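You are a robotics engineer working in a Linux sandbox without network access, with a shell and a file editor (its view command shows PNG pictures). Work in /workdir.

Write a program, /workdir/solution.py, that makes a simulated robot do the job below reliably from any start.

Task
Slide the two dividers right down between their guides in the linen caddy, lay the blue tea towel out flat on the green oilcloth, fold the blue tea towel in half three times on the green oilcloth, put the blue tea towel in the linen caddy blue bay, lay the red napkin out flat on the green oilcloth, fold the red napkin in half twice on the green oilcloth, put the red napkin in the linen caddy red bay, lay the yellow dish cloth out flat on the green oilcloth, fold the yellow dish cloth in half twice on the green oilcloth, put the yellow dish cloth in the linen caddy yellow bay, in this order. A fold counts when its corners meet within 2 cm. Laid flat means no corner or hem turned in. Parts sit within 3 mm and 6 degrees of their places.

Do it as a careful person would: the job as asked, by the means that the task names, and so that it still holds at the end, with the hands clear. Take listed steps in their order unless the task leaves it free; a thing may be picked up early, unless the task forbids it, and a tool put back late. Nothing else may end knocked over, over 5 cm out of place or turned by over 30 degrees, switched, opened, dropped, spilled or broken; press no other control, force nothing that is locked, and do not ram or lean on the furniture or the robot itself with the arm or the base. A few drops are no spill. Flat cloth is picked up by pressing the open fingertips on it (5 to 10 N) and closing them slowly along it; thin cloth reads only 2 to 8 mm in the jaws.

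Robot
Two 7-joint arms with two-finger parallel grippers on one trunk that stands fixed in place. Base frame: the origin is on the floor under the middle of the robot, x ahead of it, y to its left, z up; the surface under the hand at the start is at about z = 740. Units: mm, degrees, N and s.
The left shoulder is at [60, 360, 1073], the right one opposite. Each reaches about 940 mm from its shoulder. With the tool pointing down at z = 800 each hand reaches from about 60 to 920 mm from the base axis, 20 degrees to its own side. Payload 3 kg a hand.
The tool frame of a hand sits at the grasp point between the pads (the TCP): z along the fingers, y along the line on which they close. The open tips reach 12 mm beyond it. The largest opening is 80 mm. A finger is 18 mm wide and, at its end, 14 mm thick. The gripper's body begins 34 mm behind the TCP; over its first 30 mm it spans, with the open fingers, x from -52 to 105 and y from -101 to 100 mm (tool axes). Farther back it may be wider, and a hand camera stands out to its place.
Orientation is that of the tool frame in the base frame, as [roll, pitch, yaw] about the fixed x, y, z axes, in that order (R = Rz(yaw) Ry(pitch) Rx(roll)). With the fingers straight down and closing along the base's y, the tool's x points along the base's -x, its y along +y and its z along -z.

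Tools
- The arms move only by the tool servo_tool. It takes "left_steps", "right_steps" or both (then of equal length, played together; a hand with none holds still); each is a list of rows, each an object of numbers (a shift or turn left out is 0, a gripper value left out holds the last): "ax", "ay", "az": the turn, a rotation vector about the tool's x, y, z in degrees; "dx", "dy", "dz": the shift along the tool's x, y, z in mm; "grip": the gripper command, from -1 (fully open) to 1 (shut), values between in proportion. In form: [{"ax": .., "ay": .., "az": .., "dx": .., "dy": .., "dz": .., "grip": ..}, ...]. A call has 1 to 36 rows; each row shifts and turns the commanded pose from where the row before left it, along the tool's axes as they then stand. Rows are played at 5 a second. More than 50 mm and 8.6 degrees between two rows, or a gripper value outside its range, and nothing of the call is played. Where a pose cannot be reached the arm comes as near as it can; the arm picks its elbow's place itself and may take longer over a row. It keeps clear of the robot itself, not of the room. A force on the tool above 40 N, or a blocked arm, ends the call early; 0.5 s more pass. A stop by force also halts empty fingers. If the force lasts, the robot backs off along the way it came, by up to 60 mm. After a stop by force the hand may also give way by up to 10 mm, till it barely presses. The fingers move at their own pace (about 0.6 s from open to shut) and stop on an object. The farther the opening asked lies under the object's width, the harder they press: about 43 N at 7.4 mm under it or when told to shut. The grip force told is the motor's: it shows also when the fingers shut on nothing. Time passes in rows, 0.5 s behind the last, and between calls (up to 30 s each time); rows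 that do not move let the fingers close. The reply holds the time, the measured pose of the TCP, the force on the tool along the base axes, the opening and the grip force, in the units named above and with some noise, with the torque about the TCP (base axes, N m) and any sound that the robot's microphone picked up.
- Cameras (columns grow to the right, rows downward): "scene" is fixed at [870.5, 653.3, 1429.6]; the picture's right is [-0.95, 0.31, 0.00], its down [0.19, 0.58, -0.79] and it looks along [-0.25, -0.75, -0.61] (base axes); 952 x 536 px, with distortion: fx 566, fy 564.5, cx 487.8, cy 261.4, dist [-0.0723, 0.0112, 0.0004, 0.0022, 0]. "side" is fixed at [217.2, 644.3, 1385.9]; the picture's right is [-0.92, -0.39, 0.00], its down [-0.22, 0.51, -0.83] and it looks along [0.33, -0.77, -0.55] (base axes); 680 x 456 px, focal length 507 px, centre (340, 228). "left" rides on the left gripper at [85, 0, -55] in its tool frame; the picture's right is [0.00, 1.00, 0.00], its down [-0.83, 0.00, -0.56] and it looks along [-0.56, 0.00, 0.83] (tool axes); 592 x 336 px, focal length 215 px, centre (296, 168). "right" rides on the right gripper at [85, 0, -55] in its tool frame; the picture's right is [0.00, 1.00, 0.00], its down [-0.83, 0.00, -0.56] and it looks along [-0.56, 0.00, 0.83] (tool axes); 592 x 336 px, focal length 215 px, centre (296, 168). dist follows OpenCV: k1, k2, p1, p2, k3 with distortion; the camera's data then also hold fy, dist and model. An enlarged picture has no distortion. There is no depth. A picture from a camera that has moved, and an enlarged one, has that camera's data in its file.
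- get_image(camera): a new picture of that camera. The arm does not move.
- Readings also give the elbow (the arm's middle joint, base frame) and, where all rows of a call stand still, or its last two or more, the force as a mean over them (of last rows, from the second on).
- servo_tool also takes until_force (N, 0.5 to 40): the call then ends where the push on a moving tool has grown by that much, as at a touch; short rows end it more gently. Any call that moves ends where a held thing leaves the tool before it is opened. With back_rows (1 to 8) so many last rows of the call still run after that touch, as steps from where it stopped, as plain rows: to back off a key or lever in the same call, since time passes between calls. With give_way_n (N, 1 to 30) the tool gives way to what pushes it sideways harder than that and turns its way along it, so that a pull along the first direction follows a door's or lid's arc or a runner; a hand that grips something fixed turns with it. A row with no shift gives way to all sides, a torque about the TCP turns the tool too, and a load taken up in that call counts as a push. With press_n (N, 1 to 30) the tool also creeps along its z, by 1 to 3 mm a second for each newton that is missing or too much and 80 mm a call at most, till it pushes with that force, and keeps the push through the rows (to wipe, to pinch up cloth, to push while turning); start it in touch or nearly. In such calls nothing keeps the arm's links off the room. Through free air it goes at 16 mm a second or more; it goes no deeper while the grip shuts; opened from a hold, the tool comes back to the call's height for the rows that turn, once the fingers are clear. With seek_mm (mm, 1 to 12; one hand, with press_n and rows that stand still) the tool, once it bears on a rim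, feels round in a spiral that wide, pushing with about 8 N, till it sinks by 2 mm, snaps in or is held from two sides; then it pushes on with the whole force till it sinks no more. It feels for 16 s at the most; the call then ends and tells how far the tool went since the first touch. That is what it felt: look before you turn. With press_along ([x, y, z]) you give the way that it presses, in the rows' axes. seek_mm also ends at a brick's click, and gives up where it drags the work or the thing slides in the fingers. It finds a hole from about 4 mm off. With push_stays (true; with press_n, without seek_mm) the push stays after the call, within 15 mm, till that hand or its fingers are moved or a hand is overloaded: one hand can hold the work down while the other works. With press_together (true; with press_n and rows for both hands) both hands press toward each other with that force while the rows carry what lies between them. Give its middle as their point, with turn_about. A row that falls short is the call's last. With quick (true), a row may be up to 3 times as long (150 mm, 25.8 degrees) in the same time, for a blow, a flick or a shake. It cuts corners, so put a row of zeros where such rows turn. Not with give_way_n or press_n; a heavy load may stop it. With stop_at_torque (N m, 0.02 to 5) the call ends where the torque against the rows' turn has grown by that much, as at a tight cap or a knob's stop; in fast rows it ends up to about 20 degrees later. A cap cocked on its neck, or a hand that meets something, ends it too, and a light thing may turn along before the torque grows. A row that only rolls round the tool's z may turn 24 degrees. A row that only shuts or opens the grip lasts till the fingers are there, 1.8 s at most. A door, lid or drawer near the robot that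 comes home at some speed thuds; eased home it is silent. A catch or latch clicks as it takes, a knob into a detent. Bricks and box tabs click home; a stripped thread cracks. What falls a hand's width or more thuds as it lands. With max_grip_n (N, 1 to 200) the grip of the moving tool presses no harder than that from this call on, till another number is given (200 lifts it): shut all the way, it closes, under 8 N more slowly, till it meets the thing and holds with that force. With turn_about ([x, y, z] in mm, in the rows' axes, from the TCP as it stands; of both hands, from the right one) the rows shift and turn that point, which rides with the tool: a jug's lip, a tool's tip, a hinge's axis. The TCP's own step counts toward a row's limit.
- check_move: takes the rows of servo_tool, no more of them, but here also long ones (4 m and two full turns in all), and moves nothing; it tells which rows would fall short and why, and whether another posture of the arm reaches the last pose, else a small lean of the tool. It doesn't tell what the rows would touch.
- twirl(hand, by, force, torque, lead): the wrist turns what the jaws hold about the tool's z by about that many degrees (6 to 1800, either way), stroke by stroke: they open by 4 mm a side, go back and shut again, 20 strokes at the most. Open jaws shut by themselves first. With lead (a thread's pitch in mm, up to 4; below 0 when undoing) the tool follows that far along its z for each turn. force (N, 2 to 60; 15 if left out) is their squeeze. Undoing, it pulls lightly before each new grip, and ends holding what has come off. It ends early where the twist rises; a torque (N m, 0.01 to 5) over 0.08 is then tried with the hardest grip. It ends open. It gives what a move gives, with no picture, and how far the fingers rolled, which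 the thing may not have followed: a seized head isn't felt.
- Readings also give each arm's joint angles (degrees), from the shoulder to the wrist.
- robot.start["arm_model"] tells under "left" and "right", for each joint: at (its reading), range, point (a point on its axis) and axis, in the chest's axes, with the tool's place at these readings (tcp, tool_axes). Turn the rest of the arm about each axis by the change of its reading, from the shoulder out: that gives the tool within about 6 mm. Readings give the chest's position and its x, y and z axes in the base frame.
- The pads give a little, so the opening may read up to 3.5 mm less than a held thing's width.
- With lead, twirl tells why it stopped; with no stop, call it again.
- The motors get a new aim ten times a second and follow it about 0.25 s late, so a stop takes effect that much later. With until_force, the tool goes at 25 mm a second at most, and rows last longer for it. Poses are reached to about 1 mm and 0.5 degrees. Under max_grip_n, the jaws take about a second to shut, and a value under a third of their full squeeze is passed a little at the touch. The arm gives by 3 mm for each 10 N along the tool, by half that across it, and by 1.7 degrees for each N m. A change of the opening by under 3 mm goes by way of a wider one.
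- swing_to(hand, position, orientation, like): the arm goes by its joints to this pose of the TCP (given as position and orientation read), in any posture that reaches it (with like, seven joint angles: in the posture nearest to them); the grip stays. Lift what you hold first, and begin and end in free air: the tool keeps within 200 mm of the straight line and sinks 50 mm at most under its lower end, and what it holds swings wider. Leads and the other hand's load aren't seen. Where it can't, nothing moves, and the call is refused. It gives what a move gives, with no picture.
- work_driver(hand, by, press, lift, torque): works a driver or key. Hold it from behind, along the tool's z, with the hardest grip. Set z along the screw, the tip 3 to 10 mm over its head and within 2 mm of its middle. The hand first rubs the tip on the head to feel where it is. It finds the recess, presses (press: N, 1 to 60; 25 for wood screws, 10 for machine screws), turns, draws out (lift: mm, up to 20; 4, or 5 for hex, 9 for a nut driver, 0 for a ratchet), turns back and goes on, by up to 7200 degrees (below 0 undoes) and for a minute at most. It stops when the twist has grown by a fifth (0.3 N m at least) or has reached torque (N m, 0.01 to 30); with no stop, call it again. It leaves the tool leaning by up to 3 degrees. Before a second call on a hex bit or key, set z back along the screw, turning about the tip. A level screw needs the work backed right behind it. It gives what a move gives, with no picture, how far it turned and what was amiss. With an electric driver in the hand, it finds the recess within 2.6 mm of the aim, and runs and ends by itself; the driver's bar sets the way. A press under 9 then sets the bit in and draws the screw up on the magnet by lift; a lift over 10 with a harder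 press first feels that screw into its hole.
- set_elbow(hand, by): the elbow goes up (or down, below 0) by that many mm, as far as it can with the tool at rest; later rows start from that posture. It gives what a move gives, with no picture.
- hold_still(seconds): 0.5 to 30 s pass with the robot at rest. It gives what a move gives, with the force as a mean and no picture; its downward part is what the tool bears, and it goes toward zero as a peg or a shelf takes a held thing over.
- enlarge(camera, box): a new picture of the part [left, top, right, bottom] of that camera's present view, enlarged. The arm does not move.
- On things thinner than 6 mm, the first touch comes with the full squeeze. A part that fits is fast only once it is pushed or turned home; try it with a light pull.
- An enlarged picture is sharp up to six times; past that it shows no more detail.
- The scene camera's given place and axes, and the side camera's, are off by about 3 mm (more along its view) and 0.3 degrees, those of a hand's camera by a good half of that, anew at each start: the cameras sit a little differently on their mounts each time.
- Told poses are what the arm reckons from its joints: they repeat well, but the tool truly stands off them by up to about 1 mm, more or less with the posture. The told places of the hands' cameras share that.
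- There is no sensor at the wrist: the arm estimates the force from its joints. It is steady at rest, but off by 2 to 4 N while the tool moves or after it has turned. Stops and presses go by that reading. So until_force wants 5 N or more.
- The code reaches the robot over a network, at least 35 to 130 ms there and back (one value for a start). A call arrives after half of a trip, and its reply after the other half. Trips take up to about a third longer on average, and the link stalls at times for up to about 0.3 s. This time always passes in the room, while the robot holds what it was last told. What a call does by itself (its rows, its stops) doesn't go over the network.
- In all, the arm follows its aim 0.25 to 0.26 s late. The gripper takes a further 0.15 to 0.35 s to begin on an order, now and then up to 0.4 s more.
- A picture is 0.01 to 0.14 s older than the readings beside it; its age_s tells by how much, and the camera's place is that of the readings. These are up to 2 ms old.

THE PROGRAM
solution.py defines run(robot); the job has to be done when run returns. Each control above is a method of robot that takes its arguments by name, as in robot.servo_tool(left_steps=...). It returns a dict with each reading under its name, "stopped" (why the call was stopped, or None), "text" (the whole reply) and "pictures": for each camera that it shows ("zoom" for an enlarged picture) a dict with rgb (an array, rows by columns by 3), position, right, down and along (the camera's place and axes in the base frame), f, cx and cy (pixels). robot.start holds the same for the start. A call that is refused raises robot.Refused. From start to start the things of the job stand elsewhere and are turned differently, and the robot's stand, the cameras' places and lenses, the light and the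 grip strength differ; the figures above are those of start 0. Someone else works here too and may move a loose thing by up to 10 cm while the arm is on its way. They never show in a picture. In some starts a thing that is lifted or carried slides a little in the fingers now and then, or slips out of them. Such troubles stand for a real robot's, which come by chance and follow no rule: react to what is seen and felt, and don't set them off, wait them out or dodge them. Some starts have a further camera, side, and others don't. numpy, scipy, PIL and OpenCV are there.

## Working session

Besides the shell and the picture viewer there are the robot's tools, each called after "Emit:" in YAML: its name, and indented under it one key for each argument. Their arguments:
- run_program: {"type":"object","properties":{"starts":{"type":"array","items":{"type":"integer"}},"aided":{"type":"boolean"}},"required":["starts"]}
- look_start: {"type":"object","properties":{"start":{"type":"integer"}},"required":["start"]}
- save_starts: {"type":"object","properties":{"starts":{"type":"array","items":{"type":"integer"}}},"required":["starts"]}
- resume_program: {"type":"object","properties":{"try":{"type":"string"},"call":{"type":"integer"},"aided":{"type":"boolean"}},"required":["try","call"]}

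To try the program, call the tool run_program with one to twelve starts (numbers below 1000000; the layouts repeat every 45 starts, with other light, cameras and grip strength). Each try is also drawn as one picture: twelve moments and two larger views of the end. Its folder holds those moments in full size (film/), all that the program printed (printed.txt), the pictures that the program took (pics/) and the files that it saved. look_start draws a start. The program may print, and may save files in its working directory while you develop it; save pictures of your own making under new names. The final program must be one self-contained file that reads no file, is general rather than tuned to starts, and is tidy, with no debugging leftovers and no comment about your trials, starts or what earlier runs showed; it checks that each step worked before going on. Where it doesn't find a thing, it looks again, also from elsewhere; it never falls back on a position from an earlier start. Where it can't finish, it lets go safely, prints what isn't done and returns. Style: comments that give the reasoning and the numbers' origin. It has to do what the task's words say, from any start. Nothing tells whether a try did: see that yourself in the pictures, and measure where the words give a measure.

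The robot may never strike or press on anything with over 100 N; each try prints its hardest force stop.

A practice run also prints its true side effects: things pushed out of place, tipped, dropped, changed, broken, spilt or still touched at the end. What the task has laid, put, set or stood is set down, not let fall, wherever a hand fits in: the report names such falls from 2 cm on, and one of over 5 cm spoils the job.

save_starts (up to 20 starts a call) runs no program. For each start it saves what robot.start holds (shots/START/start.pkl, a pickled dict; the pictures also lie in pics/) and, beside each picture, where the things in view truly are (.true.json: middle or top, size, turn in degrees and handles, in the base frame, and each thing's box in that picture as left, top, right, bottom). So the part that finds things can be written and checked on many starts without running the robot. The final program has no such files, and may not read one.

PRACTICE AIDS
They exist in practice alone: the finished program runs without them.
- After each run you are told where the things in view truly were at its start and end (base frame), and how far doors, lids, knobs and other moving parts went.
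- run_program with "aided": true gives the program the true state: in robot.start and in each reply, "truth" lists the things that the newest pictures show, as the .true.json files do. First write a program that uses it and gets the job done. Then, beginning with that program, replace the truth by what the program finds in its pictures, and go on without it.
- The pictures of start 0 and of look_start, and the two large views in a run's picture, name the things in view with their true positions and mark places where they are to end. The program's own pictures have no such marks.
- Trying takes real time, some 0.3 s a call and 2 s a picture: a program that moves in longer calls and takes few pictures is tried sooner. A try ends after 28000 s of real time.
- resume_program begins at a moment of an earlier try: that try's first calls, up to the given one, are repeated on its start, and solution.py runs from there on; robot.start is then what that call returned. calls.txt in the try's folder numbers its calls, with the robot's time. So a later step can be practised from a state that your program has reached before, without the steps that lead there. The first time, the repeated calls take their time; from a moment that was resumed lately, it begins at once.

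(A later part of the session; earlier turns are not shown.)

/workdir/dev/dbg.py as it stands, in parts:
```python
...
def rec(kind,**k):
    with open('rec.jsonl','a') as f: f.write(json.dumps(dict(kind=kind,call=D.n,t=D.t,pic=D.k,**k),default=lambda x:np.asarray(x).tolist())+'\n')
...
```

Emit:
run_program:
  starts: [9,26,4,7,12,21,1,8,0,11,13,30]
  aided: true

```text
start 9: the program ran to its end; ended at 883 s after 524 calls; force stops 59, the hardest at 43 N; side effects: none; picture: runs/034_start9/film.png
truly, at the start (base frame, mm): divider middle [699.0, -87.0, 769.0], turned 103.0 degrees; divider middle [748.0, -75.0, 769.0], turned 103.0 degrees; blue tea towel middle [489.0, -73.0, 759.0], its own corners [[477.0, -210.0, 745.0], [439.0, -93.0, 741.0], [520.0, 7.0, 741.0], [627.0, -60.0, 743.0]], 29% lying open; green oilcloth top [471.0, -90.0, 740.0], turned 90.0 degrees; linen caddy blue bay top [376.0, -445.0, 746.0], turned 90.0 degrees; red napkin middle [377.0, 263.0, 755.0], its own corners [[400.0, 201.0, 741.0], [472.0, 283.0, 765.0], [408.0, 399.0, 741.0], [295.0, 246.0, 741.0]], 36% lying open; linen caddy red bay top [714.0, -445.0, 746.0], turned 90.0 degrees; yellow dish cloth middle [665.0, 287.0, 755.0], its own corners [[764.0, 316.0, 745.0], [707.0, 323.0, 742.0], [661.0, 270.0, 775.0], [684.0, 182.0, 742.0]], 28% lying open; linen caddy yellow bay top [536.0, -445.0, 746.0], turned 90.0 degrees; linen caddy middle [554.0, -445.0, 762.0], turned -90.0 degrees; divider stand middle [724.0, -81.0, 750.0], turned 103.0 degrees; green baguette pizza middle [466.0, 461.0, 761.0], turned 88.0 degrees
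truly, at the end (base frame, mm): divider middle [699.0, -87.0, 769.0], turned 103.0 degrees; divider middle [748.0, -75.0, 769.0], turned 103.0 degrees; blue tea towel middle [489.0, -258.0, 751.0], its own corners [[422.0, -283.0, 741.0], [460.0, -325.0, 741.0], [440.0, -341.0, 741.0], [498.0, -289.0, 743.0]], 25% lying open; green oilcloth top [471.0, -90.0, 740.0], turned 90.0 degrees; linen caddy blue bay top [376.0, -455.0, 746.0], turned 91.0 degrees; red napkin middle [698.0, -457.0, 762.0], its own corners [[743.0, -456.0, 747.0], [750.0, -376.0, 748.0], [680.0, -410.0, 747.0], [664.0, -498.0, 748.0]], 28% lying open; linen caddy red bay top [714.0, -448.0, 746.0], turned 91.0 degrees; yellow dish cloth middle [523.0, -436.0, 766.0], its own corners [[464.0, -414.0, 747.0], [517.0, -429.0, 762.0], [594.0, -439.0, 747.0], [549.0, -494.0, 770.0]], 23% lying open; linen caddy yellow bay top [536.0, -451.0, 746.0], turned 91.0 degrees; linen caddy middle [554.0, -451.0, 762.0], turned -89.0 degrees; divider stand middle [724.0, -81.0, 750.0], turned 103.0 degrees
truly, parts that move: pizza box inner wall turns from 90 (shut) to 0 (open) degrees: -0 at the start, -0 to -0 on the way, -0 at the end; pizza box wall top turns from 90 (shut) to 0 (open) degrees: -0 at the start, -0 to -0 on the way, -0 at the end; pizza box front wall turns from 90 (shut) to 0 (open) degrees: -0 at the start, -0 to -0 on the way, -0 at the end

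start 26: the program ran to its end; ended at 869 s after 535 calls; force stops 49, the hardest at 40 N; side effects: none; picture: runs/034_start26/film.png
truly, at the start (base frame, mm): divider middle [734.0, -206.0, 769.0], turned 121.0 degrees; divider middle [777.0, -180.0, 769.0], turned 121.0 degrees; blue tea towel middle [475.0, -94.0, 762.0], its own corners [[438.0, -218.0, 746.0], [416.0, -102.0, 741.0], [489.0, 8.0, 742.0], [580.0, -158.0, 744.0]], 25% lying open; green oilcloth top [471.0, -90.0, 740.0], turned 90.0 degrees; linen caddy blue bay top [376.0, -445.0, 746.0], turned 90.0 degrees; red napkin middle [398.0, 230.0, 758.0], its own corners [[412.0, 150.0, 741.0], [494.0, 227.0, 769.0], [402.0, 374.0, 759.0], [333.0, 200.0, 741.0]], 33% lying open; linen caddy red bay top [714.0, -445.0, 746.0], turned 90.0 degrees; yellow dish cloth middle [639.0, 308.0, 755.0], its own corners [[760.0, 300.0, 744.0], [706.0, 317.0, 741.0], [575.0, 269.0, 741.0], [634.0, 197.0, 742.0]], 40% lying open; linen caddy yellow bay top [536.0, -445.0, 746.0], turned 90.0 degrees; linen caddy middle [554.0, -445.0, 762.0], turned -90.0 degrees; divider stand middle [755.0, -193.0, 750.0], turned 121.0 degrees; green baguette pizza middle [466.0, 461.0, 761.0], turned 88.0 degrees; serving board middle [466.0, 495.0, 746.0], turned 90.0 degrees
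truly, at the end (base frame, mm): divider middle [751.0, -234.0, 769.0], turned 120.0 degrees; divider middle [777.0, -181.0, 769.0], turned 121.0 degrees; blue tea towel middle [365.0, -440.0, 781.0], its own corners [[375.0, -461.0, 747.0], [405.0, -519.0, 747.0], [272.0, -491.0, 786.0], [311.0, -436.0, 748.0]], 18% lying open; green oilcloth top [471.0, -90.0, 740.0], turned 90.0 degrees; linen caddy blue bay top [376.0, -445.0, 746.0], turned 90.0 degrees; red napkin middle [692.0, -446.0, 767.0], its own corners [[804.0, -460.0, 747.0], [650.0, -485.0, 747.0], [763.0, -448.0, 749.0], [692.0, -481.0, 756.0]], 19% lying open; linen caddy red bay top [714.0, -445.0, 746.0], turned 90.0 degrees; yellow dish cloth middle [539.0, -464.0, 769.0], its own corners [[567.0, -444.0, 747.0], [552.0, -370.0, 753.0], [495.0, -374.0, 747.0], [478.0, -463.0, 747.0]], 30% lying open; linen caddy yellow bay top [536.0, -445.0, 746.0], turned 90.0 degrees; linen caddy middle [554.0, -445.0, 762.0], turned -90.0 degrees; divider stand middle [756.0, -194.0, 750.0], turned 121.0 degrees
truly, parts that move: pizza box inner wall turns from 90 (shut) to 0 (open) degrees: -0 at the start, -0 to -0 on the way, -0 at the end; pizza box wall top turns from 90 (shut) to 0 (open) degrees: -0 at the start, -0 to -0 on the way, -0 at the end; pizza box right front ear turns from 90 (shut) to 0 (open) degrees: -0 at the start, -0 to -0 on the way, -0 at the end

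start 4: the program ran to its end; ended at 725 s after 422 calls; force stops 10, the hardest at 40 N; side effects: none; picture: runs/034_start4/film.png
truly, at the start (base frame, mm): divider middle [743.0, -165.0, 769.0], turned 114.0 degrees; divider middle [789.0, -145.0, 769.0], turned 114.0 degrees; blue tea towel middle [569.0, -84.0, 761.0], its own corners [[561.0, -205.0, 741.0], [514.0, -83.0, 741.0], [604.0, 4.0, 741.0], [689.0, -117.0, 742.0]], 23% lying open; green oilcloth top [521.0, -140.0, 740.0], turned 90.0 degrees; linen caddy blue bay top [426.0, -495.0, 746.0], turned 90.0 degrees; red napkin middle [435.0, 176.0, 759.0], its own corners [[459.0, 105.0, 741.0], [505.0, 221.0, 761.0], [427.0, 322.0, 741.0], [324.0, 135.0, 741.0]], 35% lying open; linen caddy red bay top [764.0, -495.0, 746.0], turned 90.0 degrees; yellow dish cloth middle [651.0, 212.0, 754.0], its own corners [[757.0, 233.0, 749.0], [696.0, 262.0, 741.0], [529.0, 198.0, 741.0], [681.0, 102.0, 742.0]], 37% lying open; linen caddy yellow bay top [586.0, -495.0, 746.0], turned 90.0 degrees; linen caddy middle [604.0, -495.0, 762.0], turned -90.0 degrees; green baguette pizza middle [516.0, 411.0, 761.0], turned 88.0 degrees; serving board middle [516.0, 445.0, 746.0], turned 90.0 degrees; divider stand middle [766.0, -155.0, 750.0], turned 114.0 degrees; red baguette pizza middle [516.0, 479.0, 761.0], turned 93.0 degrees
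truly, at the end (base frame, mm): divider middle [743.0, -165.0, 769.0], turned 114.0 degrees; divider middle [789.0, -145.0, 769.0], turned 114.0 degrees; blue tea towel middle [417.0, -498.0, 775.0], its own corners [[378.0, -572.0, 749.0], [377.0, -500.0, 747.0], [529.0, -486.0, 747.0], [436.0, -553.0, 750.0]], 16% lying open; green oilcloth top [521.0, -140.0, 740.0], turned 90.0 degrees; linen caddy blue bay top [428.0, -501.0, 746.0], turned 89.0 degrees; red napkin middle [764.0, -496.0, 751.0], its own corners [[698.0, -567.0, 747.0], [710.0, -573.0, 753.0], [685.0, -549.0, 749.0], [703.0, -568.0, 754.0]], 25% lying open; linen caddy red bay top [766.0, -508.0, 746.0], turned 89.0 degrees; yellow dish cloth middle [582.0, -496.0, 752.0], its own corners [[515.0, -555.0, 747.0], [511.0, -550.0, 754.0], [526.0, -551.0, 752.0], [530.0, -529.0, 747.0]], 26% lying open; linen caddy yellow bay top [588.0, -504.0, 746.0], turned 89.0 degrees; linen caddy middle [606.0, -505.0, 762.0], turned -91.0 degrees; divider stand middle [766.0, -155.0, 750.0], turned 114.0 degrees
truly, parts that move: pizza box inner wall turns from 90 (shut) to 0 (open) degrees: -0 at the start, -0 to -0 on the way, -0 at the end; pizza box wall top turns from 90 (shut) to 0 (open) degrees: -0 at the start, -0 to -0 on the way, -0 at the end; pizza box front wall turns from 90 (shut) to 0 (open) degrees: -0 at the start, -0 to -0 on the way, -0 at the end

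start 7: the program ran to its end; ended at 855 s after 493 calls; force stops 2, the hardest at 40 N; side effects: none; picture: runs/034_start7/film.png
truly, at the start (base frame, mm): divider middle [754.0, -278.0, 769.0], turned 95.0 degrees; divider middle [803.0, -273.0, 769.0], turned 95.0 degrees; blue tea towel middle [555.0, -158.0, 759.0], its own corners [[504.0, -269.0, 742.0], [502.0, -147.0, 741.0], [591.0, -59.0, 741.0], [684.0, -224.0, 743.0]], 27% lying open; green oilcloth top [521.0, -140.0, 740.0], turned 90.0 degrees; linen caddy blue bay top [426.0, -495.0, 746.0], turned 90.0 degrees; red napkin middle [439.0, 152.0, 757.0], its own corners [[453.0, 68.0, 741.0], [496.0, 188.0, 764.0], [456.0, 297.0, 753.0], [383.0, 146.0, 741.0]], 37% lying open; linen caddy red bay top [764.0, -495.0, 746.0], turned 90.0 degrees; yellow dish cloth middle [690.0, 189.0, 755.0], its own corners [[800.0, 207.0, 742.0], [734.0, 235.0, 741.0], [589.0, 221.0, 741.0], [705.0, 71.0, 742.0]], 38% lying open; linen caddy yellow bay top [586.0, -495.0, 746.0], turned 90.0 degrees; linen caddy middle [604.0, -495.0, 762.0], turned -90.0 degrees; divider stand middle [779.0, -275.0, 750.0], turned 95.0 degrees; green baguette pizza middle [516.0, 411.0, 761.0], turned 88.0 degrees
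truly, at the end (base frame, mm): divider middle [756.0, -277.0, 769.0], turned 95.0 degrees; divider middle [803.0, -273.0, 769.0], turned 95.0 degrees; blue tea towel middle [432.0, -465.0, 770.0], its own corners [[471.0, -491.0, 750.0], [441.0, -518.0, 747.0], [365.0, -551.0, 747.0], [396.0, -559.0, 753.0]], 19% lying open; green oilcloth top [521.0, -140.0, 740.0], turned 90.0 degrees; linen caddy blue bay top [426.0, -495.0, 746.0], turned 90.0 degrees; red napkin middle [746.0, -500.0, 771.0], its own corners [[749.0, -550.0, 768.0], [811.0, -490.0, 752.0], [823.0, -521.0, 758.0], [709.0, -498.0, 747.0]], 20% lying open; linen caddy red bay top [764.0, -495.0, 746.0], turned 90.0 degrees; yellow dish cloth middle [585.0, -492.0, 752.0], its own corners [[519.0, -553.0, 757.0], [534.0, -557.0, 756.0], [531.0, -548.0, 747.0], [523.0, -543.0, 754.0]], 28% lying open; linen caddy yellow bay top [586.0, -495.0, 746.0], turned 90.0 degrees; linen caddy middle [604.0, -495.0, 762.0], turned -90.0 degrees; divider stand middle [779.0, -275.0, 750.0], turned 95.0 degrees

start 12: the program ran to its end; ended at 1027 s after 617 calls; force stops 8, the hardest at 40 N; side effects: none; picture: runs/034_start12/film.png
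truly, at the start (base frame, mm): divider middle [804.0, -237.0, 769.0], turned 73.0 degrees; divider middle [852.0, -251.0, 769.0], turned 73.0 degrees; blue tea towel middle [565.0, -124.0, 760.0], its own corners [[538.0, -247.0, 748.0], [504.0, -146.0, 741.0], [595.0, -25.0, 742.0], [660.0, -140.0, 741.0]], 23% lying open; green oilcloth top [521.0, -140.0, 740.0], turned 90.0 degrees; linen caddy blue bay top [426.0, -495.0, 746.0], turned 90.0 degrees; red napkin middle [456.0, 167.0, 757.0], its own corners [[485.0, 104.0, 741.0], [547.0, 187.0, 764.0], [448.0, 294.0, 741.0], [348.0, 122.0, 741.0]], 32% lying open; linen caddy red bay top [764.0, -495.0, 746.0], turned 90.0 degrees; yellow dish cloth middle [684.0, 239.0, 758.0], its own corners [[775.0, 266.0, 767.0], [711.0, 285.0, 743.0], [675.0, 214.0, 777.0], [724.0, 128.0, 749.0]], 27% lying open; linen caddy yellow bay top [586.0, -495.0, 746.0], turned 90.0 degrees; linen caddy middle [604.0, -495.0, 762.0], turned -90.0 degrees; divider stand middle [828.0, -244.0, 750.0], turned 73.0 degrees; green baguette pizza middle [516.0, 411.0, 761.0], turned 88.0 degrees
truly, at the end (base frame, mm): divider middle [804.0, -237.0, 769.0], turned 73.0 degrees; divider middle [852.0, -251.0, 769.0], turned 73.0 degrees; blue tea towel middle [422.0, -494.0, 778.0], its own corners [[468.0, -546.0, 747.0], [338.0, -534.0, 767.0], [376.0, -486.0, 747.0], [483.0, -542.0, 747.0]], 17% lying open; green oilcloth top [521.0, -140.0, 740.0], turned 90.0 degrees; linen caddy blue bay top [426.0, -495.0, 746.0], turned 90.0 degrees; red napkin middle [552.0, -44.0, 751.0], its own corners [[626.0, -76.0, 743.0], [557.0, -93.0, 741.0], [396.0, -44.0, 747.0], [587.0, -132.0, 744.0]], 26% lying open; linen caddy red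 bay top [764.0, -495.0, 746.0], turned 90.0 degrees; yellow dish cloth middle [505.0, -127.0, 748.0], its own corners [[486.0, -210.0, 742.0], [446.0, -178.0, 760.0], [427.0, -162.0, 741.0], [465.0, -199.0, 749.0]], 31% lying open; linen caddy yellow bay top [586.0, -495.0, 746.0], turned 90.0 degrees; linen caddy middle [604.0, -495.0, 762.0], turned -90.0 degrees; divider stand middle [828.0, -244.0, 750.0], turned 73.0 degrees
truly, parts that move: pizza box inner wall turns from 90 (shut) to 0 (open) degrees: -0 at the start, -0 to -0 on the way, -0 at the end; pizza box wall top turns from 90 (shut) to 0 (open) degrees: -0 at the start, -0 to -0 on the way, -0 at the end; pizza box front wall turns from 90 (shut) to 0 (open) degrees: -0 at the start, -0 to -0 on the way, -0 at the end

start 21: the program ran to its end; ended at 689 s after 411 calls; force stops 6, the hardest at 40 N; side effects: none; picture: runs/034_start21/film.png
truly, at the start (base frame, mm): divider middle [737.0, -182.0, 769.0], turned 115.0 degrees; divider middle [783.0, -161.0, 769.0], turned 115.0 degrees; blue tea towel middle [543.0, -86.0, 759.0], its own corners [[506.0, -220.0, 741.0], [495.0, -91.0, 741.0], [531.0, 3.0, 741.0], [699.0, -84.0, 742.0]], 31% lying open; green oilcloth top [521.0, -90.0, 740.0], turned 90.0 degrees; linen caddy blue bay top [426.0, -445.0, 746.0], turned 90.0 degrees; red napkin middle [449.0, 225.0, 757.0], its own corners [[456.0, 135.0, 741.0], [545.0, 235.0, 767.0], [465.0, 358.0, 762.0], [364.0, 179.0, 741.0]], 33% lying open; linen caddy red bay top [764.0, -445.0, 746.0], turned 90.0 degrees; yellow dish cloth middle [717.0, 257.0, 756.0], its own corners [[811.0, 267.0, 749.0], [755.0, 297.0, 741.0], [644.0, 250.0, 742.0], [735.0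, 147.0, 741.0]], 26% lying open; linen caddy yellow bay top [586.0, -445.0, 746.0], turned 90.0 degrees; linen caddy middle [604.0, -445.0, 762.0], turned -90.0 degrees; green baguette pizza middle [516.0, 461.0, 761.0], turned 88.0 degrees; divider stand middle [760.0, -172.0, 750.0], turned 115.0 degrees; serving board middle [516.0, 495.0, 746.0], turned 90.0 degrees; red baguette pizza middle [516.0, 529.0, 761.0], turned 93.0 degrees
truly, at the end (base frame, mm): divider middle [745.0, -164.0, 769.0], turned 102.0 degrees; divider middle [791.0, -155.0, 769.0], turned 102.0 degrees; blue tea towel middle [461.0, -450.0, 765.0], its own corners [[358.0, -459.0, 749.0], [470.0, -500.0, 747.0], [448.0, -491.0, 753.0], [454.0, -387.0, 763.0]], 17% lying open; green oilcloth top [521.0, -90.0, 740.0], turned 90.0 degrees; linen caddy blue bay top [426.0, -448.0, 746.0], turned 90.0 degrees; red napkin middle [757.0, -446.0, 753.0], its own corners [[686.0, -506.0, 747.0], [683.0, -509.0, 748.0], [708.0, -531.0, 747.0], [715.0, -470.0, 747.0]], 26% lying open; linen caddy red bay top [764.0, -445.0, 746.0], turned 90.0 degrees; yellow dish cloth middle [581.0, -434.0, 763.0], its own corners [[543.0, -412.0, 757.0], [539.0, -498.0, 768.0], [521.0, -474.0, 784.0], [516.0, -427.0, 779.0]], 24% lying open; linen caddy yellow bay top [586.0, -447.0, 746.0], turned 90.0 degrees; linen caddy middle [604.0, -446.0, 762.0], turned -90.0 degrees; divider stand middle [767.0, -160.0, 750.0], turned 102.0 degrees
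truly, parts that move: pizza box inner wall turns from 90 (shut) to 0 (open) degrees: -0 at the start, -0 to -0 on the way, -0 at the end; pizza box wall top turns from 90 (shut) to 0 (open) degrees: -0 at the start, -0 to -0 on the way, -0 at the end

start 1: the program ran to its end; ended at 778 s after 468 calls; force stops 2, the hardest at 40 N; side effects: none; picture: runs/034_start1/film.png
truly, at the start (base frame, mm): divider middle [740.0, -96.0, 769.0], turned 77.0 degrees; divider middle [789.0, -107.0, 769.0], turned 77.0 degrees; blue tea towel middle [516.0, -36.0, 760.0], its own corners [[488.0, -154.0, 744.0], [455.0, -51.0, 741.0], [514.0, 72.0, 741.0], [659.0, -30.0, 743.0]], 26% lying open; green oilcloth top [521.0, -40.0, 740.0], turned 90.0 degrees; linen caddy blue bay top [426.0, -395.0, 746.0], turned 90.0 degrees; red napkin middle [456.0, 312.0, 760.0], its own corners [[453.0, 243.0, 741.0], [533.0, 317.0, 744.0], [490.0, 445.0, 748.0], [357.0, 273.0, 741.0]], 29% lying open; linen caddy red bay top [764.0, -395.0, 746.0], turned 90.0 degrees; yellow dish cloth middle [699.0, 274.0, 757.0], its own corners [[795.0, 269.0, 749.0], [732.0, 305.0, 741.0], [692.0, 256.0, 784.0], [683.0, 178.0, 741.0]], 24% lying open; linen caddy yellow bay top [586.0, -395.0, 746.0], turned 90.0 degrees; linen caddy middle [604.0, -395.0, 762.0], turned -90.0 degrees; green baguette pizza middle [516.0, 511.0, 761.0], turned 88.0 degrees; divider stand middle [765.0, -102.0, 750.0], turned 77.0 degrees; serving board middle [516.0, 545.0, 746.0], turned 90.0 degrees; red baguette pizza middle [516.0, 579.0, 761.0], turned 93.0 degrees
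truly, at the end (base frame, mm): divider middle [752.0, -96.0, 769.0], turned 87.0 degrees; divider middle [799.0, -100.0, 769.0], turned 86.0 degrees; blue tea towel middle [447.0, -391.0, 766.0], its own corners [[549.0, -467.0, 747.0], [371.0, -450.0, 749.0], [354.0, -418.0, 775.0], [483.0, -371.0, 759.0]], 18% lying open; green oilcloth top [521.0, -40.0, 740.0], turned 90.0 degrees; linen caddy blue bay top [426.0, -395.0, 746.0], turned 90.0 degrees; red napkin middle [777.0, -386.0, 776.0], its own corners [[717.0, -369.0, 747.0], [690.0, -335.0, 748.0], [766.0, -386.0, 747.0], [816.0, -434.0, 759.0]], 20% lying open; linen caddy red bay top [764.0, -395.0, 746.0], turned 90.0 degrees; yellow dish cloth middle [554.0, -357.0, 771.0], its own corners [[581.0, -281.0, 749.0], [439.0, -317.0, 785.0], [516.0, -427.0, 783.0], [509.0, -436.0, 759.0]], 37% lying open; linen caddy yellow bay top [586.0, -395.0, 746.0], turned 90.0 degrees; linen caddy middle [604.0, -395.0, 762.0], turned -90.0 degrees; divider stand middle [774.0, -98.0, 750.0], turned 87.0 degrees
truly, parts that move: pizza box inner wall turns from 90 (shut) to 0 (open) degrees: -0 at the start, -0 to -0 on the way, -0 at the end; pizza box wall top turns from 90 (shut) to 0 (open) degrees: -0 at the start, -0 to -0 on the way, -0 at the end; pizza box front wall turns from 90 (shut) to 0 (open) degrees: -0 at the start, -0 to -0 on the way, -0 at the end

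start 8: the program ran to its end; ended at 935 s after 540 calls; force stops 0; side effects: none; picture: runs/034_start8/film.png
truly, at the start (base frame, mm): divider middle [808.0, -97.0, 769.0], turned 61.0 degrees; divider middle [851.0, -122.0, 769.0], turned 61.0 degrees; blue tea towel middle [533.0, -28.0, 761.0], its own corners [[522.0, -151.0, 744.0], [485.0, -39.0, 741.0], [535.0, 70.0, 741.0], [578.0, -43.0, 769.0]], 26% lying open; linen caddy blue bay top [426.0, -395.0, 746.0], turned 90.0 degrees; red napkin middle [457.0, 321.0, 759.0], its own corners [[476.0, 256.0, 742.0], [537.0, 334.0, 744.0], [450.0, 465.0, 741.0], [359.0, 277.0, 741.0]], 35% lying open; linen caddy red bay top [764.0, -395.0, 746.0], turned 90.0 degrees; yellow dish cloth middle [736.0, 306.0, 754.0], its own corners [[843.0, 338.0, 741.0], [770.0, 353.0, 742.0], [678.0, 230.0, 741.0], [755.0, 205.0, 743.0]], 33% lying open; linen caddy yellow bay top [586.0, -395.0, 746.0], turned 90.0 degrees; linen caddy middle [604.0, -395.0, 762.0], turned -90.0 degrees; divider stand middle [829.0, -109.0, 750.0], turned 61.0 degrees; green baguette pizza middle [516.0, 511.0, 761.0], turned 88.0 degrees
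truly, at the end (base frame, mm): divider middle [808.0, -97.0, 769.0], turned 61.0 degrees; divider middle [851.0, -122.0, 769.0], turned 61.0 degrees; blue tea towel middle [427.0, -398.0, 757.0], its own corners [[374.0, -461.0, 747.0], [376.0, -469.0, 748.0], [369.0, -470.0, 748.0], [396.0, -444.0, 747.0]], 14% lying open; green oilcloth top [521.0, -40.0, 740.0], turned 90.0 degrees; linen caddy blue bay top [426.0, -395.0, 746.0], turned 90.0 degrees; red napkin middle [768.0, -403.0, 771.0], its own corners [[760.0, -338.0, 749.0], [782.0, -329.0, 747.0], [739.0, -343.0, 747.0], [703.0, -354.0, 747.0]], 22% lying open; linen caddy red bay top [764.0, -395.0, 746.0], turned 90.0 degrees; yellow dish cloth middle [596.0, -387.0, 781.0], its own corners [[600.0, -413.0, 747.0], [649.0, -398.0, 747.0], [621.0, -336.0, 747.0], [544.0, -341.0, 747.0]], 23% lying open; linen caddy yellow bay top [586.0, -395.0, 746.0], turned 90.0 degrees; linen caddy middle [604.0, -395.0, 762.0], turned -90.0 degrees
truly, parts that move: pizza box inner wall turns from 90 (shut) to 0 (open) degrees: -0 at the start, -0 to -0 on the way, -0 at the end; pizza box wall top turns from 90 (shut) to 0 (open) degrees: -0 at the start, -0 to -0 on the way, -0 at the end; pizza box front wall turns from 90 (shut) to 0 (open) degrees: -0 at the start, -0 to -0 on the way, -0 at the end

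start 0: the program ran to its end; ended at 675 s after 391 calls; force stops 0; side effects: none; picture: runs/034_start0/film.png
truly, at the start (base frame, mm): divider middle [848.0, -209.0, 769.0], turned 127.0 degrees; divider middle [888.0, -179.0, 769.0], turned 127.0 degrees; blue tea towel middle [556.0, -70.0, 759.0], its own corners [[541.0, -188.0, 742.0], [501.0, -84.0, 741.0], [529.0, 46.0, 741.0], [687.0, -107.0, 746.0]], 26% lying open; green oilcloth top [571.0, -90.0, 740.0], turned 90.0 degrees; linen caddy blue bay top [476.0, -445.0, 746.0], turned 90.0 degrees; red napkin middle [502.0, 259.0, 763.0], its own corners [[526.0, 204.0, 741.0], [572.0, 306.0, 763.0], [511.0, 393.0, 741.0], [426.0, 203.0, 741.0]], 31% lying open; linen caddy red bay top [814.0, -445.0, 746.0], turned 90.0 degrees; yellow dish cloth middle [747.0, 242.0, 756.0], its own corners [[845.0, 229.0, 749.0], [793.0, 272.0, 741.0], [667.0, 242.0, 741.0], [727.0, 134.0, 741.0]], 26% lying open; linen caddy yellow bay top [636.0, -445.0, 746.0], turned 90.0 degrees; linen caddy middle [654.0, -445.0, 762.0], turned -90.0 degrees
truly, at the end (base frame, mm): divider middle [848.0, -209.0, 769.0], turned 127.0 degrees; divider middle [888.0, -179.0, 769.0], turned 127.0 degrees; blue tea towel middle [485.0, -443.0, 754.0], its own corners [[442.0, -519.0, 747.0], [426.0, -506.0, 752.0], [417.0, -496.0, 748.0], [431.0, -509.0, 750.0]], 15% lying open; green oilcloth top [571.0, -90.0, 740.0], turned 90.0 degrees; linen caddy blue bay top [476.0, -447.0, 746.0], turned 90.0 degrees; red napkin middle [822.0, -438.0, 753.0], its own corners [[743.0, -487.0, 750.0], [732.0, -484.0, 749.0], [746.0, -510.0, 747.0], [748.0, -483.0, 747.0]], 26% lying open; linen caddy red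 bay top [814.0, -450.0, 746.0], turned 90.0 degrees; yellow dish cloth middle [634.0, -447.0, 753.0], its own corners [[567.0, -505.0, 747.0], [586.0, -511.0, 751.0], [587.0, -514.0, 747.0], [571.0, -497.0, 748.0]], 27% lying open; linen caddy yellow bay top [636.0, -448.0, 746.0], turned 90.0 degrees; linen caddy middle [654.0, -449.0, 762.0], turned -90.0 degrees; divider stand middle [868.0, -194.0, 750.0], turned 127.0 degrees
truly, parts that move: pizza box inner wall turns from 90 (shut) to 0 (open) degrees: -0 at the start, -0 to -0 on the way, -0 at the end; pizza box wall top turns from 90 (shut) to 0 (open) degrees: -0 at the start, -0 to -0 on the way, -0 at the end; pizza box right front ear turns from 90 (shut) to 0 (open) degrees: -0 at the start, -0 to -0 on the way, -0 at the end

start 11: the program ran to its end; ended at 934 s after 542 calls; force stops 6, the hardest at 46 N; side effects: none; picture: runs/034_start11/film.png
truly, at the start (base frame, mm): divider middle [799.0, -185.0, 769.0], turned 97.0 degrees; divider middle [849.0, -179.0, 769.0], turned 97.0 degrees; blue tea towel middle [639.0, -94.0, 758.0], its own corners [[594.0, -229.0, 747.0], [585.0, -107.0, 741.0], [654.0, 11.0, 741.0], [737.0, -170.0, 741.0]], 31% lying open; green oilcloth top [571.0, -90.0, 740.0], turned 90.0 degrees; linen caddy blue bay top [476.0, -445.0, 746.0], turned 90.0 degrees; red napkin middle [483.0, 217.0, 758.0], its own corners [[507.0, 156.0, 741.0], [576.0, 249.0, 763.0], [474.0, 360.0, 741.0], [377.0, 189.0, 741.0]], 36% lying open; linen caddy red bay top [814.0, -445.0, 746.0], turned 90.0 degrees; yellow dish cloth middle [784.0, 283.0, 758.0], its own corners [[886.0, 320.0, 743.0], [813.0, 329.0, 741.0], [770.0, 258.0, 793.0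], [802.0, 171.0, 744.0]], 27% lying open; linen caddy yellow bay top [636.0, -445.0, 746.0], turned 90.0 degrees; linen caddy middle [654.0, -445.0, 762.0], turned -90.0 degrees; divider stand middle [824.0, -182.0, 750.0], turned 97.0 degrees; green baguette pizza middle [566.0, 461.0, 761.0], turned 88.0 degrees; serving board middle [566.0, 495.0, 746.0], turned 90.0 degrees; red baguette pizza middle [566.0, 529.0, 761.0], turned 93.0 degrees
truly, at the end (base frame, mm): divider middle [799.0, -185.0, 769.0], turned 97.0 degrees; divider middle [849.0, -179.0, 769.0], turned 97.0 degrees; blue tea towel middle [470.0, -438.0, 780.0], its own corners [[404.0, -481.0, 775.0], [418.0, -514.0, 761.0], [511.0, -476.0, 750.0], [479.0, -434.0, 752.0]], 16% lying open; green oilcloth top [571.0, -90.0, 740.0], turned 90.0 degrees; linen caddy blue bay top [477.0, -447.0, 746.0], turned 90.0 degrees; red napkin middle [815.0, -448.0, 776.0], its own corners [[753.0, -417.0, 747.0], [780.0, -473.0, 747.0], [811.0, -452.0, 747.0], [878.0, -430.0, 751.0]], 20% lying open; linen caddy red bay top [815.0, -450.0, 746.0], turned 90.0 degrees; yellow dish cloth middle [643.0, -428.0, 780.0], its own corners [[635.0, -399.0, 747.0], [568.0, -415.0, 749.0], [548.0, -441.0, 747.0], [666.0, -453.0, 747.0]], 22% lying open; linen caddy yellow bay top [637.0, -448.0, 746.0], turned 90.0 degrees; linen caddy middle [655.0, -448.0, 762.0], turned -90.0 degrees; divider stand middle [824.0, -182.0, 750.0], turned 97.0 degrees
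truly, parts that move: pizza box right front ear turns from 90 (shut) to 0 (open) degrees: -0 at the start, -0 to -0 on the way, -0 at the end; pizza box inner wall turns from 90 (shut) to 0 (open) degrees: -0 at the start, -0 to -0 on the way, -0 at the end; pizza box wall top turns from 90 (shut) to 0 (open) degrees: -0 at the start, -0 to -0 on the way, -0 at the end

start 13: the program ran to its end; ended at 764 s after 453 calls; force stops 1, the hardest at 40 N; side effects: none; picture: runs/034_start13/film.png
truly, at the start (base frame, mm): divider middle [835.0, -133.0, 769.0], turned 124.0 degrees; divider middle [876.0, -105.0, 769.0], turned 124.0 degrees; blue tea towel middle [589.0, -53.0, 760.0], its own corners [[556.0, -169.0, 749.0], [537.0, -52.0, 741.0], [592.0, 57.0, 741.0], [714.0, -97.0, 741.0]], 24% lying open; green oilcloth top [571.0, -40.0, 740.0], turned 90.0 degrees; linen caddy blue bay top [476.0, -395.0, 746.0], turned 90.0 degrees; red napkin middle [487.0, 275.0, 756.0], its own corners [[493.0, 250.0, 741.0], [565.0, 302.0, 765.0], [496.0, 413.0, 741.0], [383.0, 241.0, 743.0]], 33% lying open; linen caddy red bay top [814.0, -395.0, 746.0], turned 90.0 degrees; yellow dish cloth middle [754.0, 322.0, 752.0], its own corners [[857.0, 346.0, 748.0], [797.0, 360.0, 741.0], [709.0, 243.0, 741.0], [768.0, 218.0, 742.0]], 33% lying open; linen caddy yellow bay top [636.0, -395.0, 746.0], turned 90.0 degrees; green baguette pizza middle [566.0, 511.0, 761.0], turned 88.0 degrees; linen caddy middle [654.0, -395.0, 762.0], turned -90.0 degrees; serving board middle [566.0, 545.0, 746.0], turned 90.0 degrees; red baguette pizza middle [566.0, 579.0, 761.0], turned 93.0 degrees; divider stand middle [856.0, -119.0, 750.0], turned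 124.0 degrees
truly, at the end (base frame, mm): divider middle [835.0, -133.0, 769.0], turned 124.0 degrees; divider middle [876.0, -105.0, 769.0], turned 124.0 degrees; blue tea towel middle [478.0, -407.0, 754.0], its own corners [[445.0, -487.0, 750.0], [429.0, -467.0, 751.0], [429.0, -482.0, 747.0], [439.0, -485.0, 751.0]], 14% lying open; green oilcloth top [571.0, -40.0, 740.0], turned 90.0 degrees; linen caddy blue bay top [476.0, -395.0, 746.0], turned 90.0 degrees; red napkin middle [797.0, -401.0, 770.0], its own corners [[841.0, -433.0, 747.0], [860.0, -382.0, 769.0], [824.0, -388.0, 749.0], [839.0, -406.0, 754.0]], 16% lying open; linen caddy red bay top [814.0, -395.0, 746.0], turned 90.0 degrees; yellow dish cloth middle [610.0, -394.0, 772.0], its own corners [[638.0, -375.0, 747.0], [663.0, -375.0, 747.0], [603.0, -358.0, 747.0], [584.0, -404.0, 756.0]], 25% lying open; linen caddy yellow bay top [636.0, -395.0, 746.0], turned 90.0 degrees; linen caddy middle [654.0, -395.0, 762.0], turned -90.0 degrees; divider stand middle [856.0, -119.0, 750.0], turned 124.0 degrees
truly, parts that move: pizza box inner wall turns from 90 (shut) to 0 (open) degrees: -0 at the start, -0 to -0 on the way, -0 at the end

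start 30: the program ran to its end; ended at 727 s after 433 calls; force stops 2, the hardest at 40 N; side effects: none; picture: runs/034_start30/film.png
truly, at the start (base frame, mm): divider middle [839.0, -219.0, 769.0], turned 104.0 degrees; divider middle [887.0, -207.0, 769.0], turned 104.0 degrees; blue tea towel middle [550.0, -68.0, 759.0], its own corners [[501.0, -170.0, 747.0], [479.0, -66.0, 741.0], [539.0, 29.0, 741.0], [664.0, -146.0, 773.0]], 28% lying open; green oilcloth top [571.0, -90.0, 740.0], turned 90.0 degrees; linen caddy blue bay top [476.0, -445.0, 746.0], turned 90.0 degrees; red napkin middle [501.0, 231.0, 758.0], its own corners [[513.0, 190.0, 741.0], [564.0, 281.0, 757.0], [508.0, 374.0, 741.0], [432.0, 215.0, 741.0]], 39% lying open; linen caddy red bay top [814.0, -445.0, 746.0], turned 90.0 degrees; yellow dish cloth middle [753.0, 254.0, 759.0], its own corners [[856.0, 293.0, 745.0], [779.0, 308.0, 741.0], [713.0, 201.0, 752.0], [775.0, 163.0, 741.0]], 26% lying open; linen caddy yellow bay top [636.0, -445.0, 746.0], turned 90.0 degrees; linen caddy middle [654.0, -445.0, 762.0], turned -90.0 degrees; green baguette pizza middle [566.0, 461.0, 761.0], turned 88.0 degrees
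truly, at the end (base frame, mm): divider middle [839.0, -219.0, 769.0], turned 104.0 degrees; divider middle [887.0, -207.0, 769.0], turned 104.0 degrees; blue tea towel middle [475.0, -427.0, 773.0], its own corners [[418.0, -505.0, 751.0], [440.0, -457.0, 747.0], [536.0, -457.0, 749.0], [538.0, -510.0, 751.0]], 15% lying open; green oilcloth top [571.0, -90.0, 740.0], turned 90.0 degrees; linen caddy blue bay top [478.0, -450.0, 746.0], turned 89.0 degrees; red napkin middle [806.0, -445.0, 755.0], its own corners [[721.0, -501.0, 747.0], [758.0, -521.0, 747.0], [739.0, -506.0, 749.0], [741.0, -509.0, 747.0]], 25% lying open; linen caddy red bay top [816.0, -456.0, 746.0], turned 89.0 degrees; yellow dish cloth middle [629.0, -448.0, 761.0], its own corners [[597.0, -533.0, 755.0], [567.0, -484.0, 760.0], [559.0, -432.0, 754.0], [636.0, -362.0, 747.0]], 23% lying open; linen caddy yellow bay top [638.0, -453.0, 746.0], turned 89.0 degrees; linen caddy middle [656.0, -453.0, 762.0], turned -91.0 degrees; divider stand middle [863.0, -213.0, 750.0], turned 104.0 degrees
truly, parts that move: pizza box inner wall turns from 90 (shut) to 0 (open) degrees: -0 at the start, -0 to -0 on the way, -0 at the end; pizza box right front ear turns from 90 (shut) to 0 (open) degrees: -0 at the start, -0 to -0 on the way, -0 at the end
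```

```bash
cd /workdir; cat > dev/an34.py <<'E'
import json,sys,glob,re,numpy as np
for d in sorted(glob.glob(f'runs/{sys.argv[1]}_start*'),key=lambda d:int(d.split('start')[1])):
    out={}
    for l in open(d+'/rec.jsonl'):
        r=json.loads(l); n=r.get('name'); o=r.get('opt',{})
        if r['kind']=='look' and not any(x[0]=='F' for x in out.get(n,[])[-9:] if x.startswith('FLAT')) :
            a=o.get('act','').rstrip('0123456789.')[:1]+('+' if o.get('way',0)>0 else '-' if o.get('way',0)<0 else '')+('!' if 'trouble' in o else '')
            out.setdefault(n,[]).append(f"{a}{r['share']*100:.0f}")
        if r['kind']=='flat': out[n].append(f"FLAT{r['dt']:.0f}s")
        if r['kind']=='fold': out[n].append(f"|M{r['layers']}:{r['errs'][1] if r['layers']==1 else r['errs'][-1]}")
        if r['kind']=='stow': out[n].append(f"|S:{r['errs'][-1]}")
        if r['kind']=='giveup': out.setdefault(n,[]).append('|X '+r['why'].replace('the ','')[-26:])
    for n,v in out.items(): print(d.split('start')[1],n[0],' '.join(v))
E
python3 dev/an34.py 034; cat runs/034_start*/log.txt | grep -o "TROUBLE.*\|WITHDRAW.*\|LETGO.*\|Traceback" | sed 's/[0-9]\+/N/g' | cut -c1-90 | sort | uniq -c | sort -rn | head -20
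```

```text
0 b 24 d35 D+55 A-89 b91 A+100 FLAT170s |M1:2 |M2:35 |S:34
0 r s29 31 d32 D+41 A-84 A+100 b100 FLAT152s |M1:7 |M2:20 |S:30
0 y s25 10 d27 d54 A+99 FLAT91s |M1:4 |M2:38 |S:23
1 b 25 d33 A+61 A-83 D+91 A-100 b100 FLAT149s |M1:3 |M2:144 |X  tea towel came out uneven
1 r 27 28 d44 D-62 D+63 A-87 A+87 b86 A-89 b90 A+87 b86 |X kin could not be laid flat F+88
1 y 25 23 d64 D+65 A-98 b98 FLAT101s |M1:8 |M2:46 |S:171
4 b 23 d29 D!14 d20 d23 d38 D!40 D+59 A!16 d23 d38 |X wel could not be laid flat D-69
4 r 26 33 d39 D+59 A-96 FLAT100s |M1:26 |M2:44 |S:35
4 y s7 34 34 d59 A+93 b92 A-100 FLAT120s |M1:1 |M2:14 |S:30
7 b 26 d30 D+52 D-67 D+57 D-56 D+60 D-95 b95 A+99 b99 |X wel could not be laid flat A-98
7 r 18 34 43 d30 D+40 A!41 A-48 D+47 A-48 D+42 A-92 b93 A!20 |X kin could not be laid flat d33
7 y 10 36 35 d72 D+67 A-97 b98 FLAT108s |M1:4 |M2:39 |S:18
8 b 25 d30 A+56 A-51 A+71 A-98 FLAT168s |M1:6 |M2:23 |S:37
8 r s29 34 d31 D!34 D!23 d37 A-59 A+89 A-94 b93 A+95 b94 |X kin could not be laid flat A-89
8 y 30 30 d39 D+38 d42 A-46 D-46 D!46 A!22 d41 d63 A+56 |X oth could not be laid flat A-95
9 b 28 D-54 A!54 A!54 A+90 A!91 A!91 A+96 b99 FLAT190s |M1:3 |M2:27 |X d pose is now measured one
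9 r 29 35 d35 D-44 D!45 A!46 D!47 A!47 d34 D-56 A+87 b88 |X kin could not be laid flat A-91
9 y 26 28 d31 D-63 D!63 A!62 A!62 A!61 d67 A!63 A!39 d33 |X oth could not be laid flat d34
11 b 29 D-46 A!46 A+!50 A+46 D!46 d31 A+39 D-52 D+54 A-69 |X wel could not be laid flat D+95
11 r 9 26 36 d27 d29 A+!30 d31 A-46 A+84 A-89 A+84 A-95 b95 |X kin could not be laid flat A+82
11 y 24 10 d25 d40 A-47 A+48 D-49 A+94 b94 A-93 b91 A+80 |X oth could not be laid flat A!76
12 b 21 d25 d36 D+51 A!30 D-69 A+89 b88 A+77 A-99 b98 FLAT253s |M1:12 |M2:120 |X  tea towel came out uneven
12 r 8 29 31 d29 D+39 A+45 A!14 d26 d41 A-!66 A+88 b87 A-96 |X kin could not be laid flat b97
12 y 27 26 d42 D+48 D-44 D-49 D+84 b87 A-92 b92 A+92 b95 FLAT302s |M1:66 |M2:76
13 b 22 d30 D+83 A-98 b98 FLAT87s |M1:9 |M2:16 |S:26
13 r s27 31 d31 D-37 D+39 D+29 A+30 A+37 d36 A!36 D+37 A!34 |X kin could not be laid flat D-46
13 y 31 17 d47 A+46 A!27 d27 d45 D+70 A-91 b91 A!23 d38 |X oth could not be laid flat d51
21 b 30 D-49 A!48 A-48 A+85 D!84 A!14 d23 d22 d22 d34 |X wel could not be laid flat A!34
21 r 8 30 32 d44 A+79 A-88 b88 A+100 FLAT157s |M1:1 |M2:11 |S:61
21 y s26 23 d40 D+46 A-97 b98 FLAT89s |M1:3 |M2:50 |S:86
26 b 23 d32 D+!52 A-87 A!15 d22 d32 D+41 D-35 A+57 A-85 |X wel could not be laid flat b85
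26 r 29 32 d28 D+43 D-45 A!45 A!45 D+46 d37 A!37 A!37 A!36 |X kin could not be laid flat A!36
26 y 38 38 d71 A!70 A+90 b90 A!87 b90 A!86 A!84 A!85 A!79 |X oth could not be laid flat A!78
30 b 27 d31 D+54 A!18 d29 D+49 A-57 A+!88 A-92 A+90 A-88 |X wel could not be laid flat A+86
30 r 8 32 37 d31 D+49 A-95 b95 FLAT102s |M1:7 |M2:32 |S:42
30 y s26 8 d36 D-55 A+86 A-97 FLAT120s |M1:23 |M2:261 |S:175
     31 TROUBLE stopped in row N (right hand): the force on the tool passed its limit at N N (the 
      8 TROUBLE the cloth slipped out
      8 TROUBLE stopped in row N (right hand): the held thing left the tool; the commanded pose is
      4 TROUBLE stopped in row N (left hand): the force on the tool passed its limit at N N (the r
      2 TROUBLE the arms would meet
      1 Traceback
      1 TROUBLE the pinch missed
      1 TROUBLE stopped in row N (right hand): the arm was blocked (forearm on something outside);
      1 TROUBLE stopped in row N (left hand): the held thing left the tool; the commanded pose is 
      1 LETGO stopped in row N (right hand): the arm was blocked; the commanded pose is now the me
```

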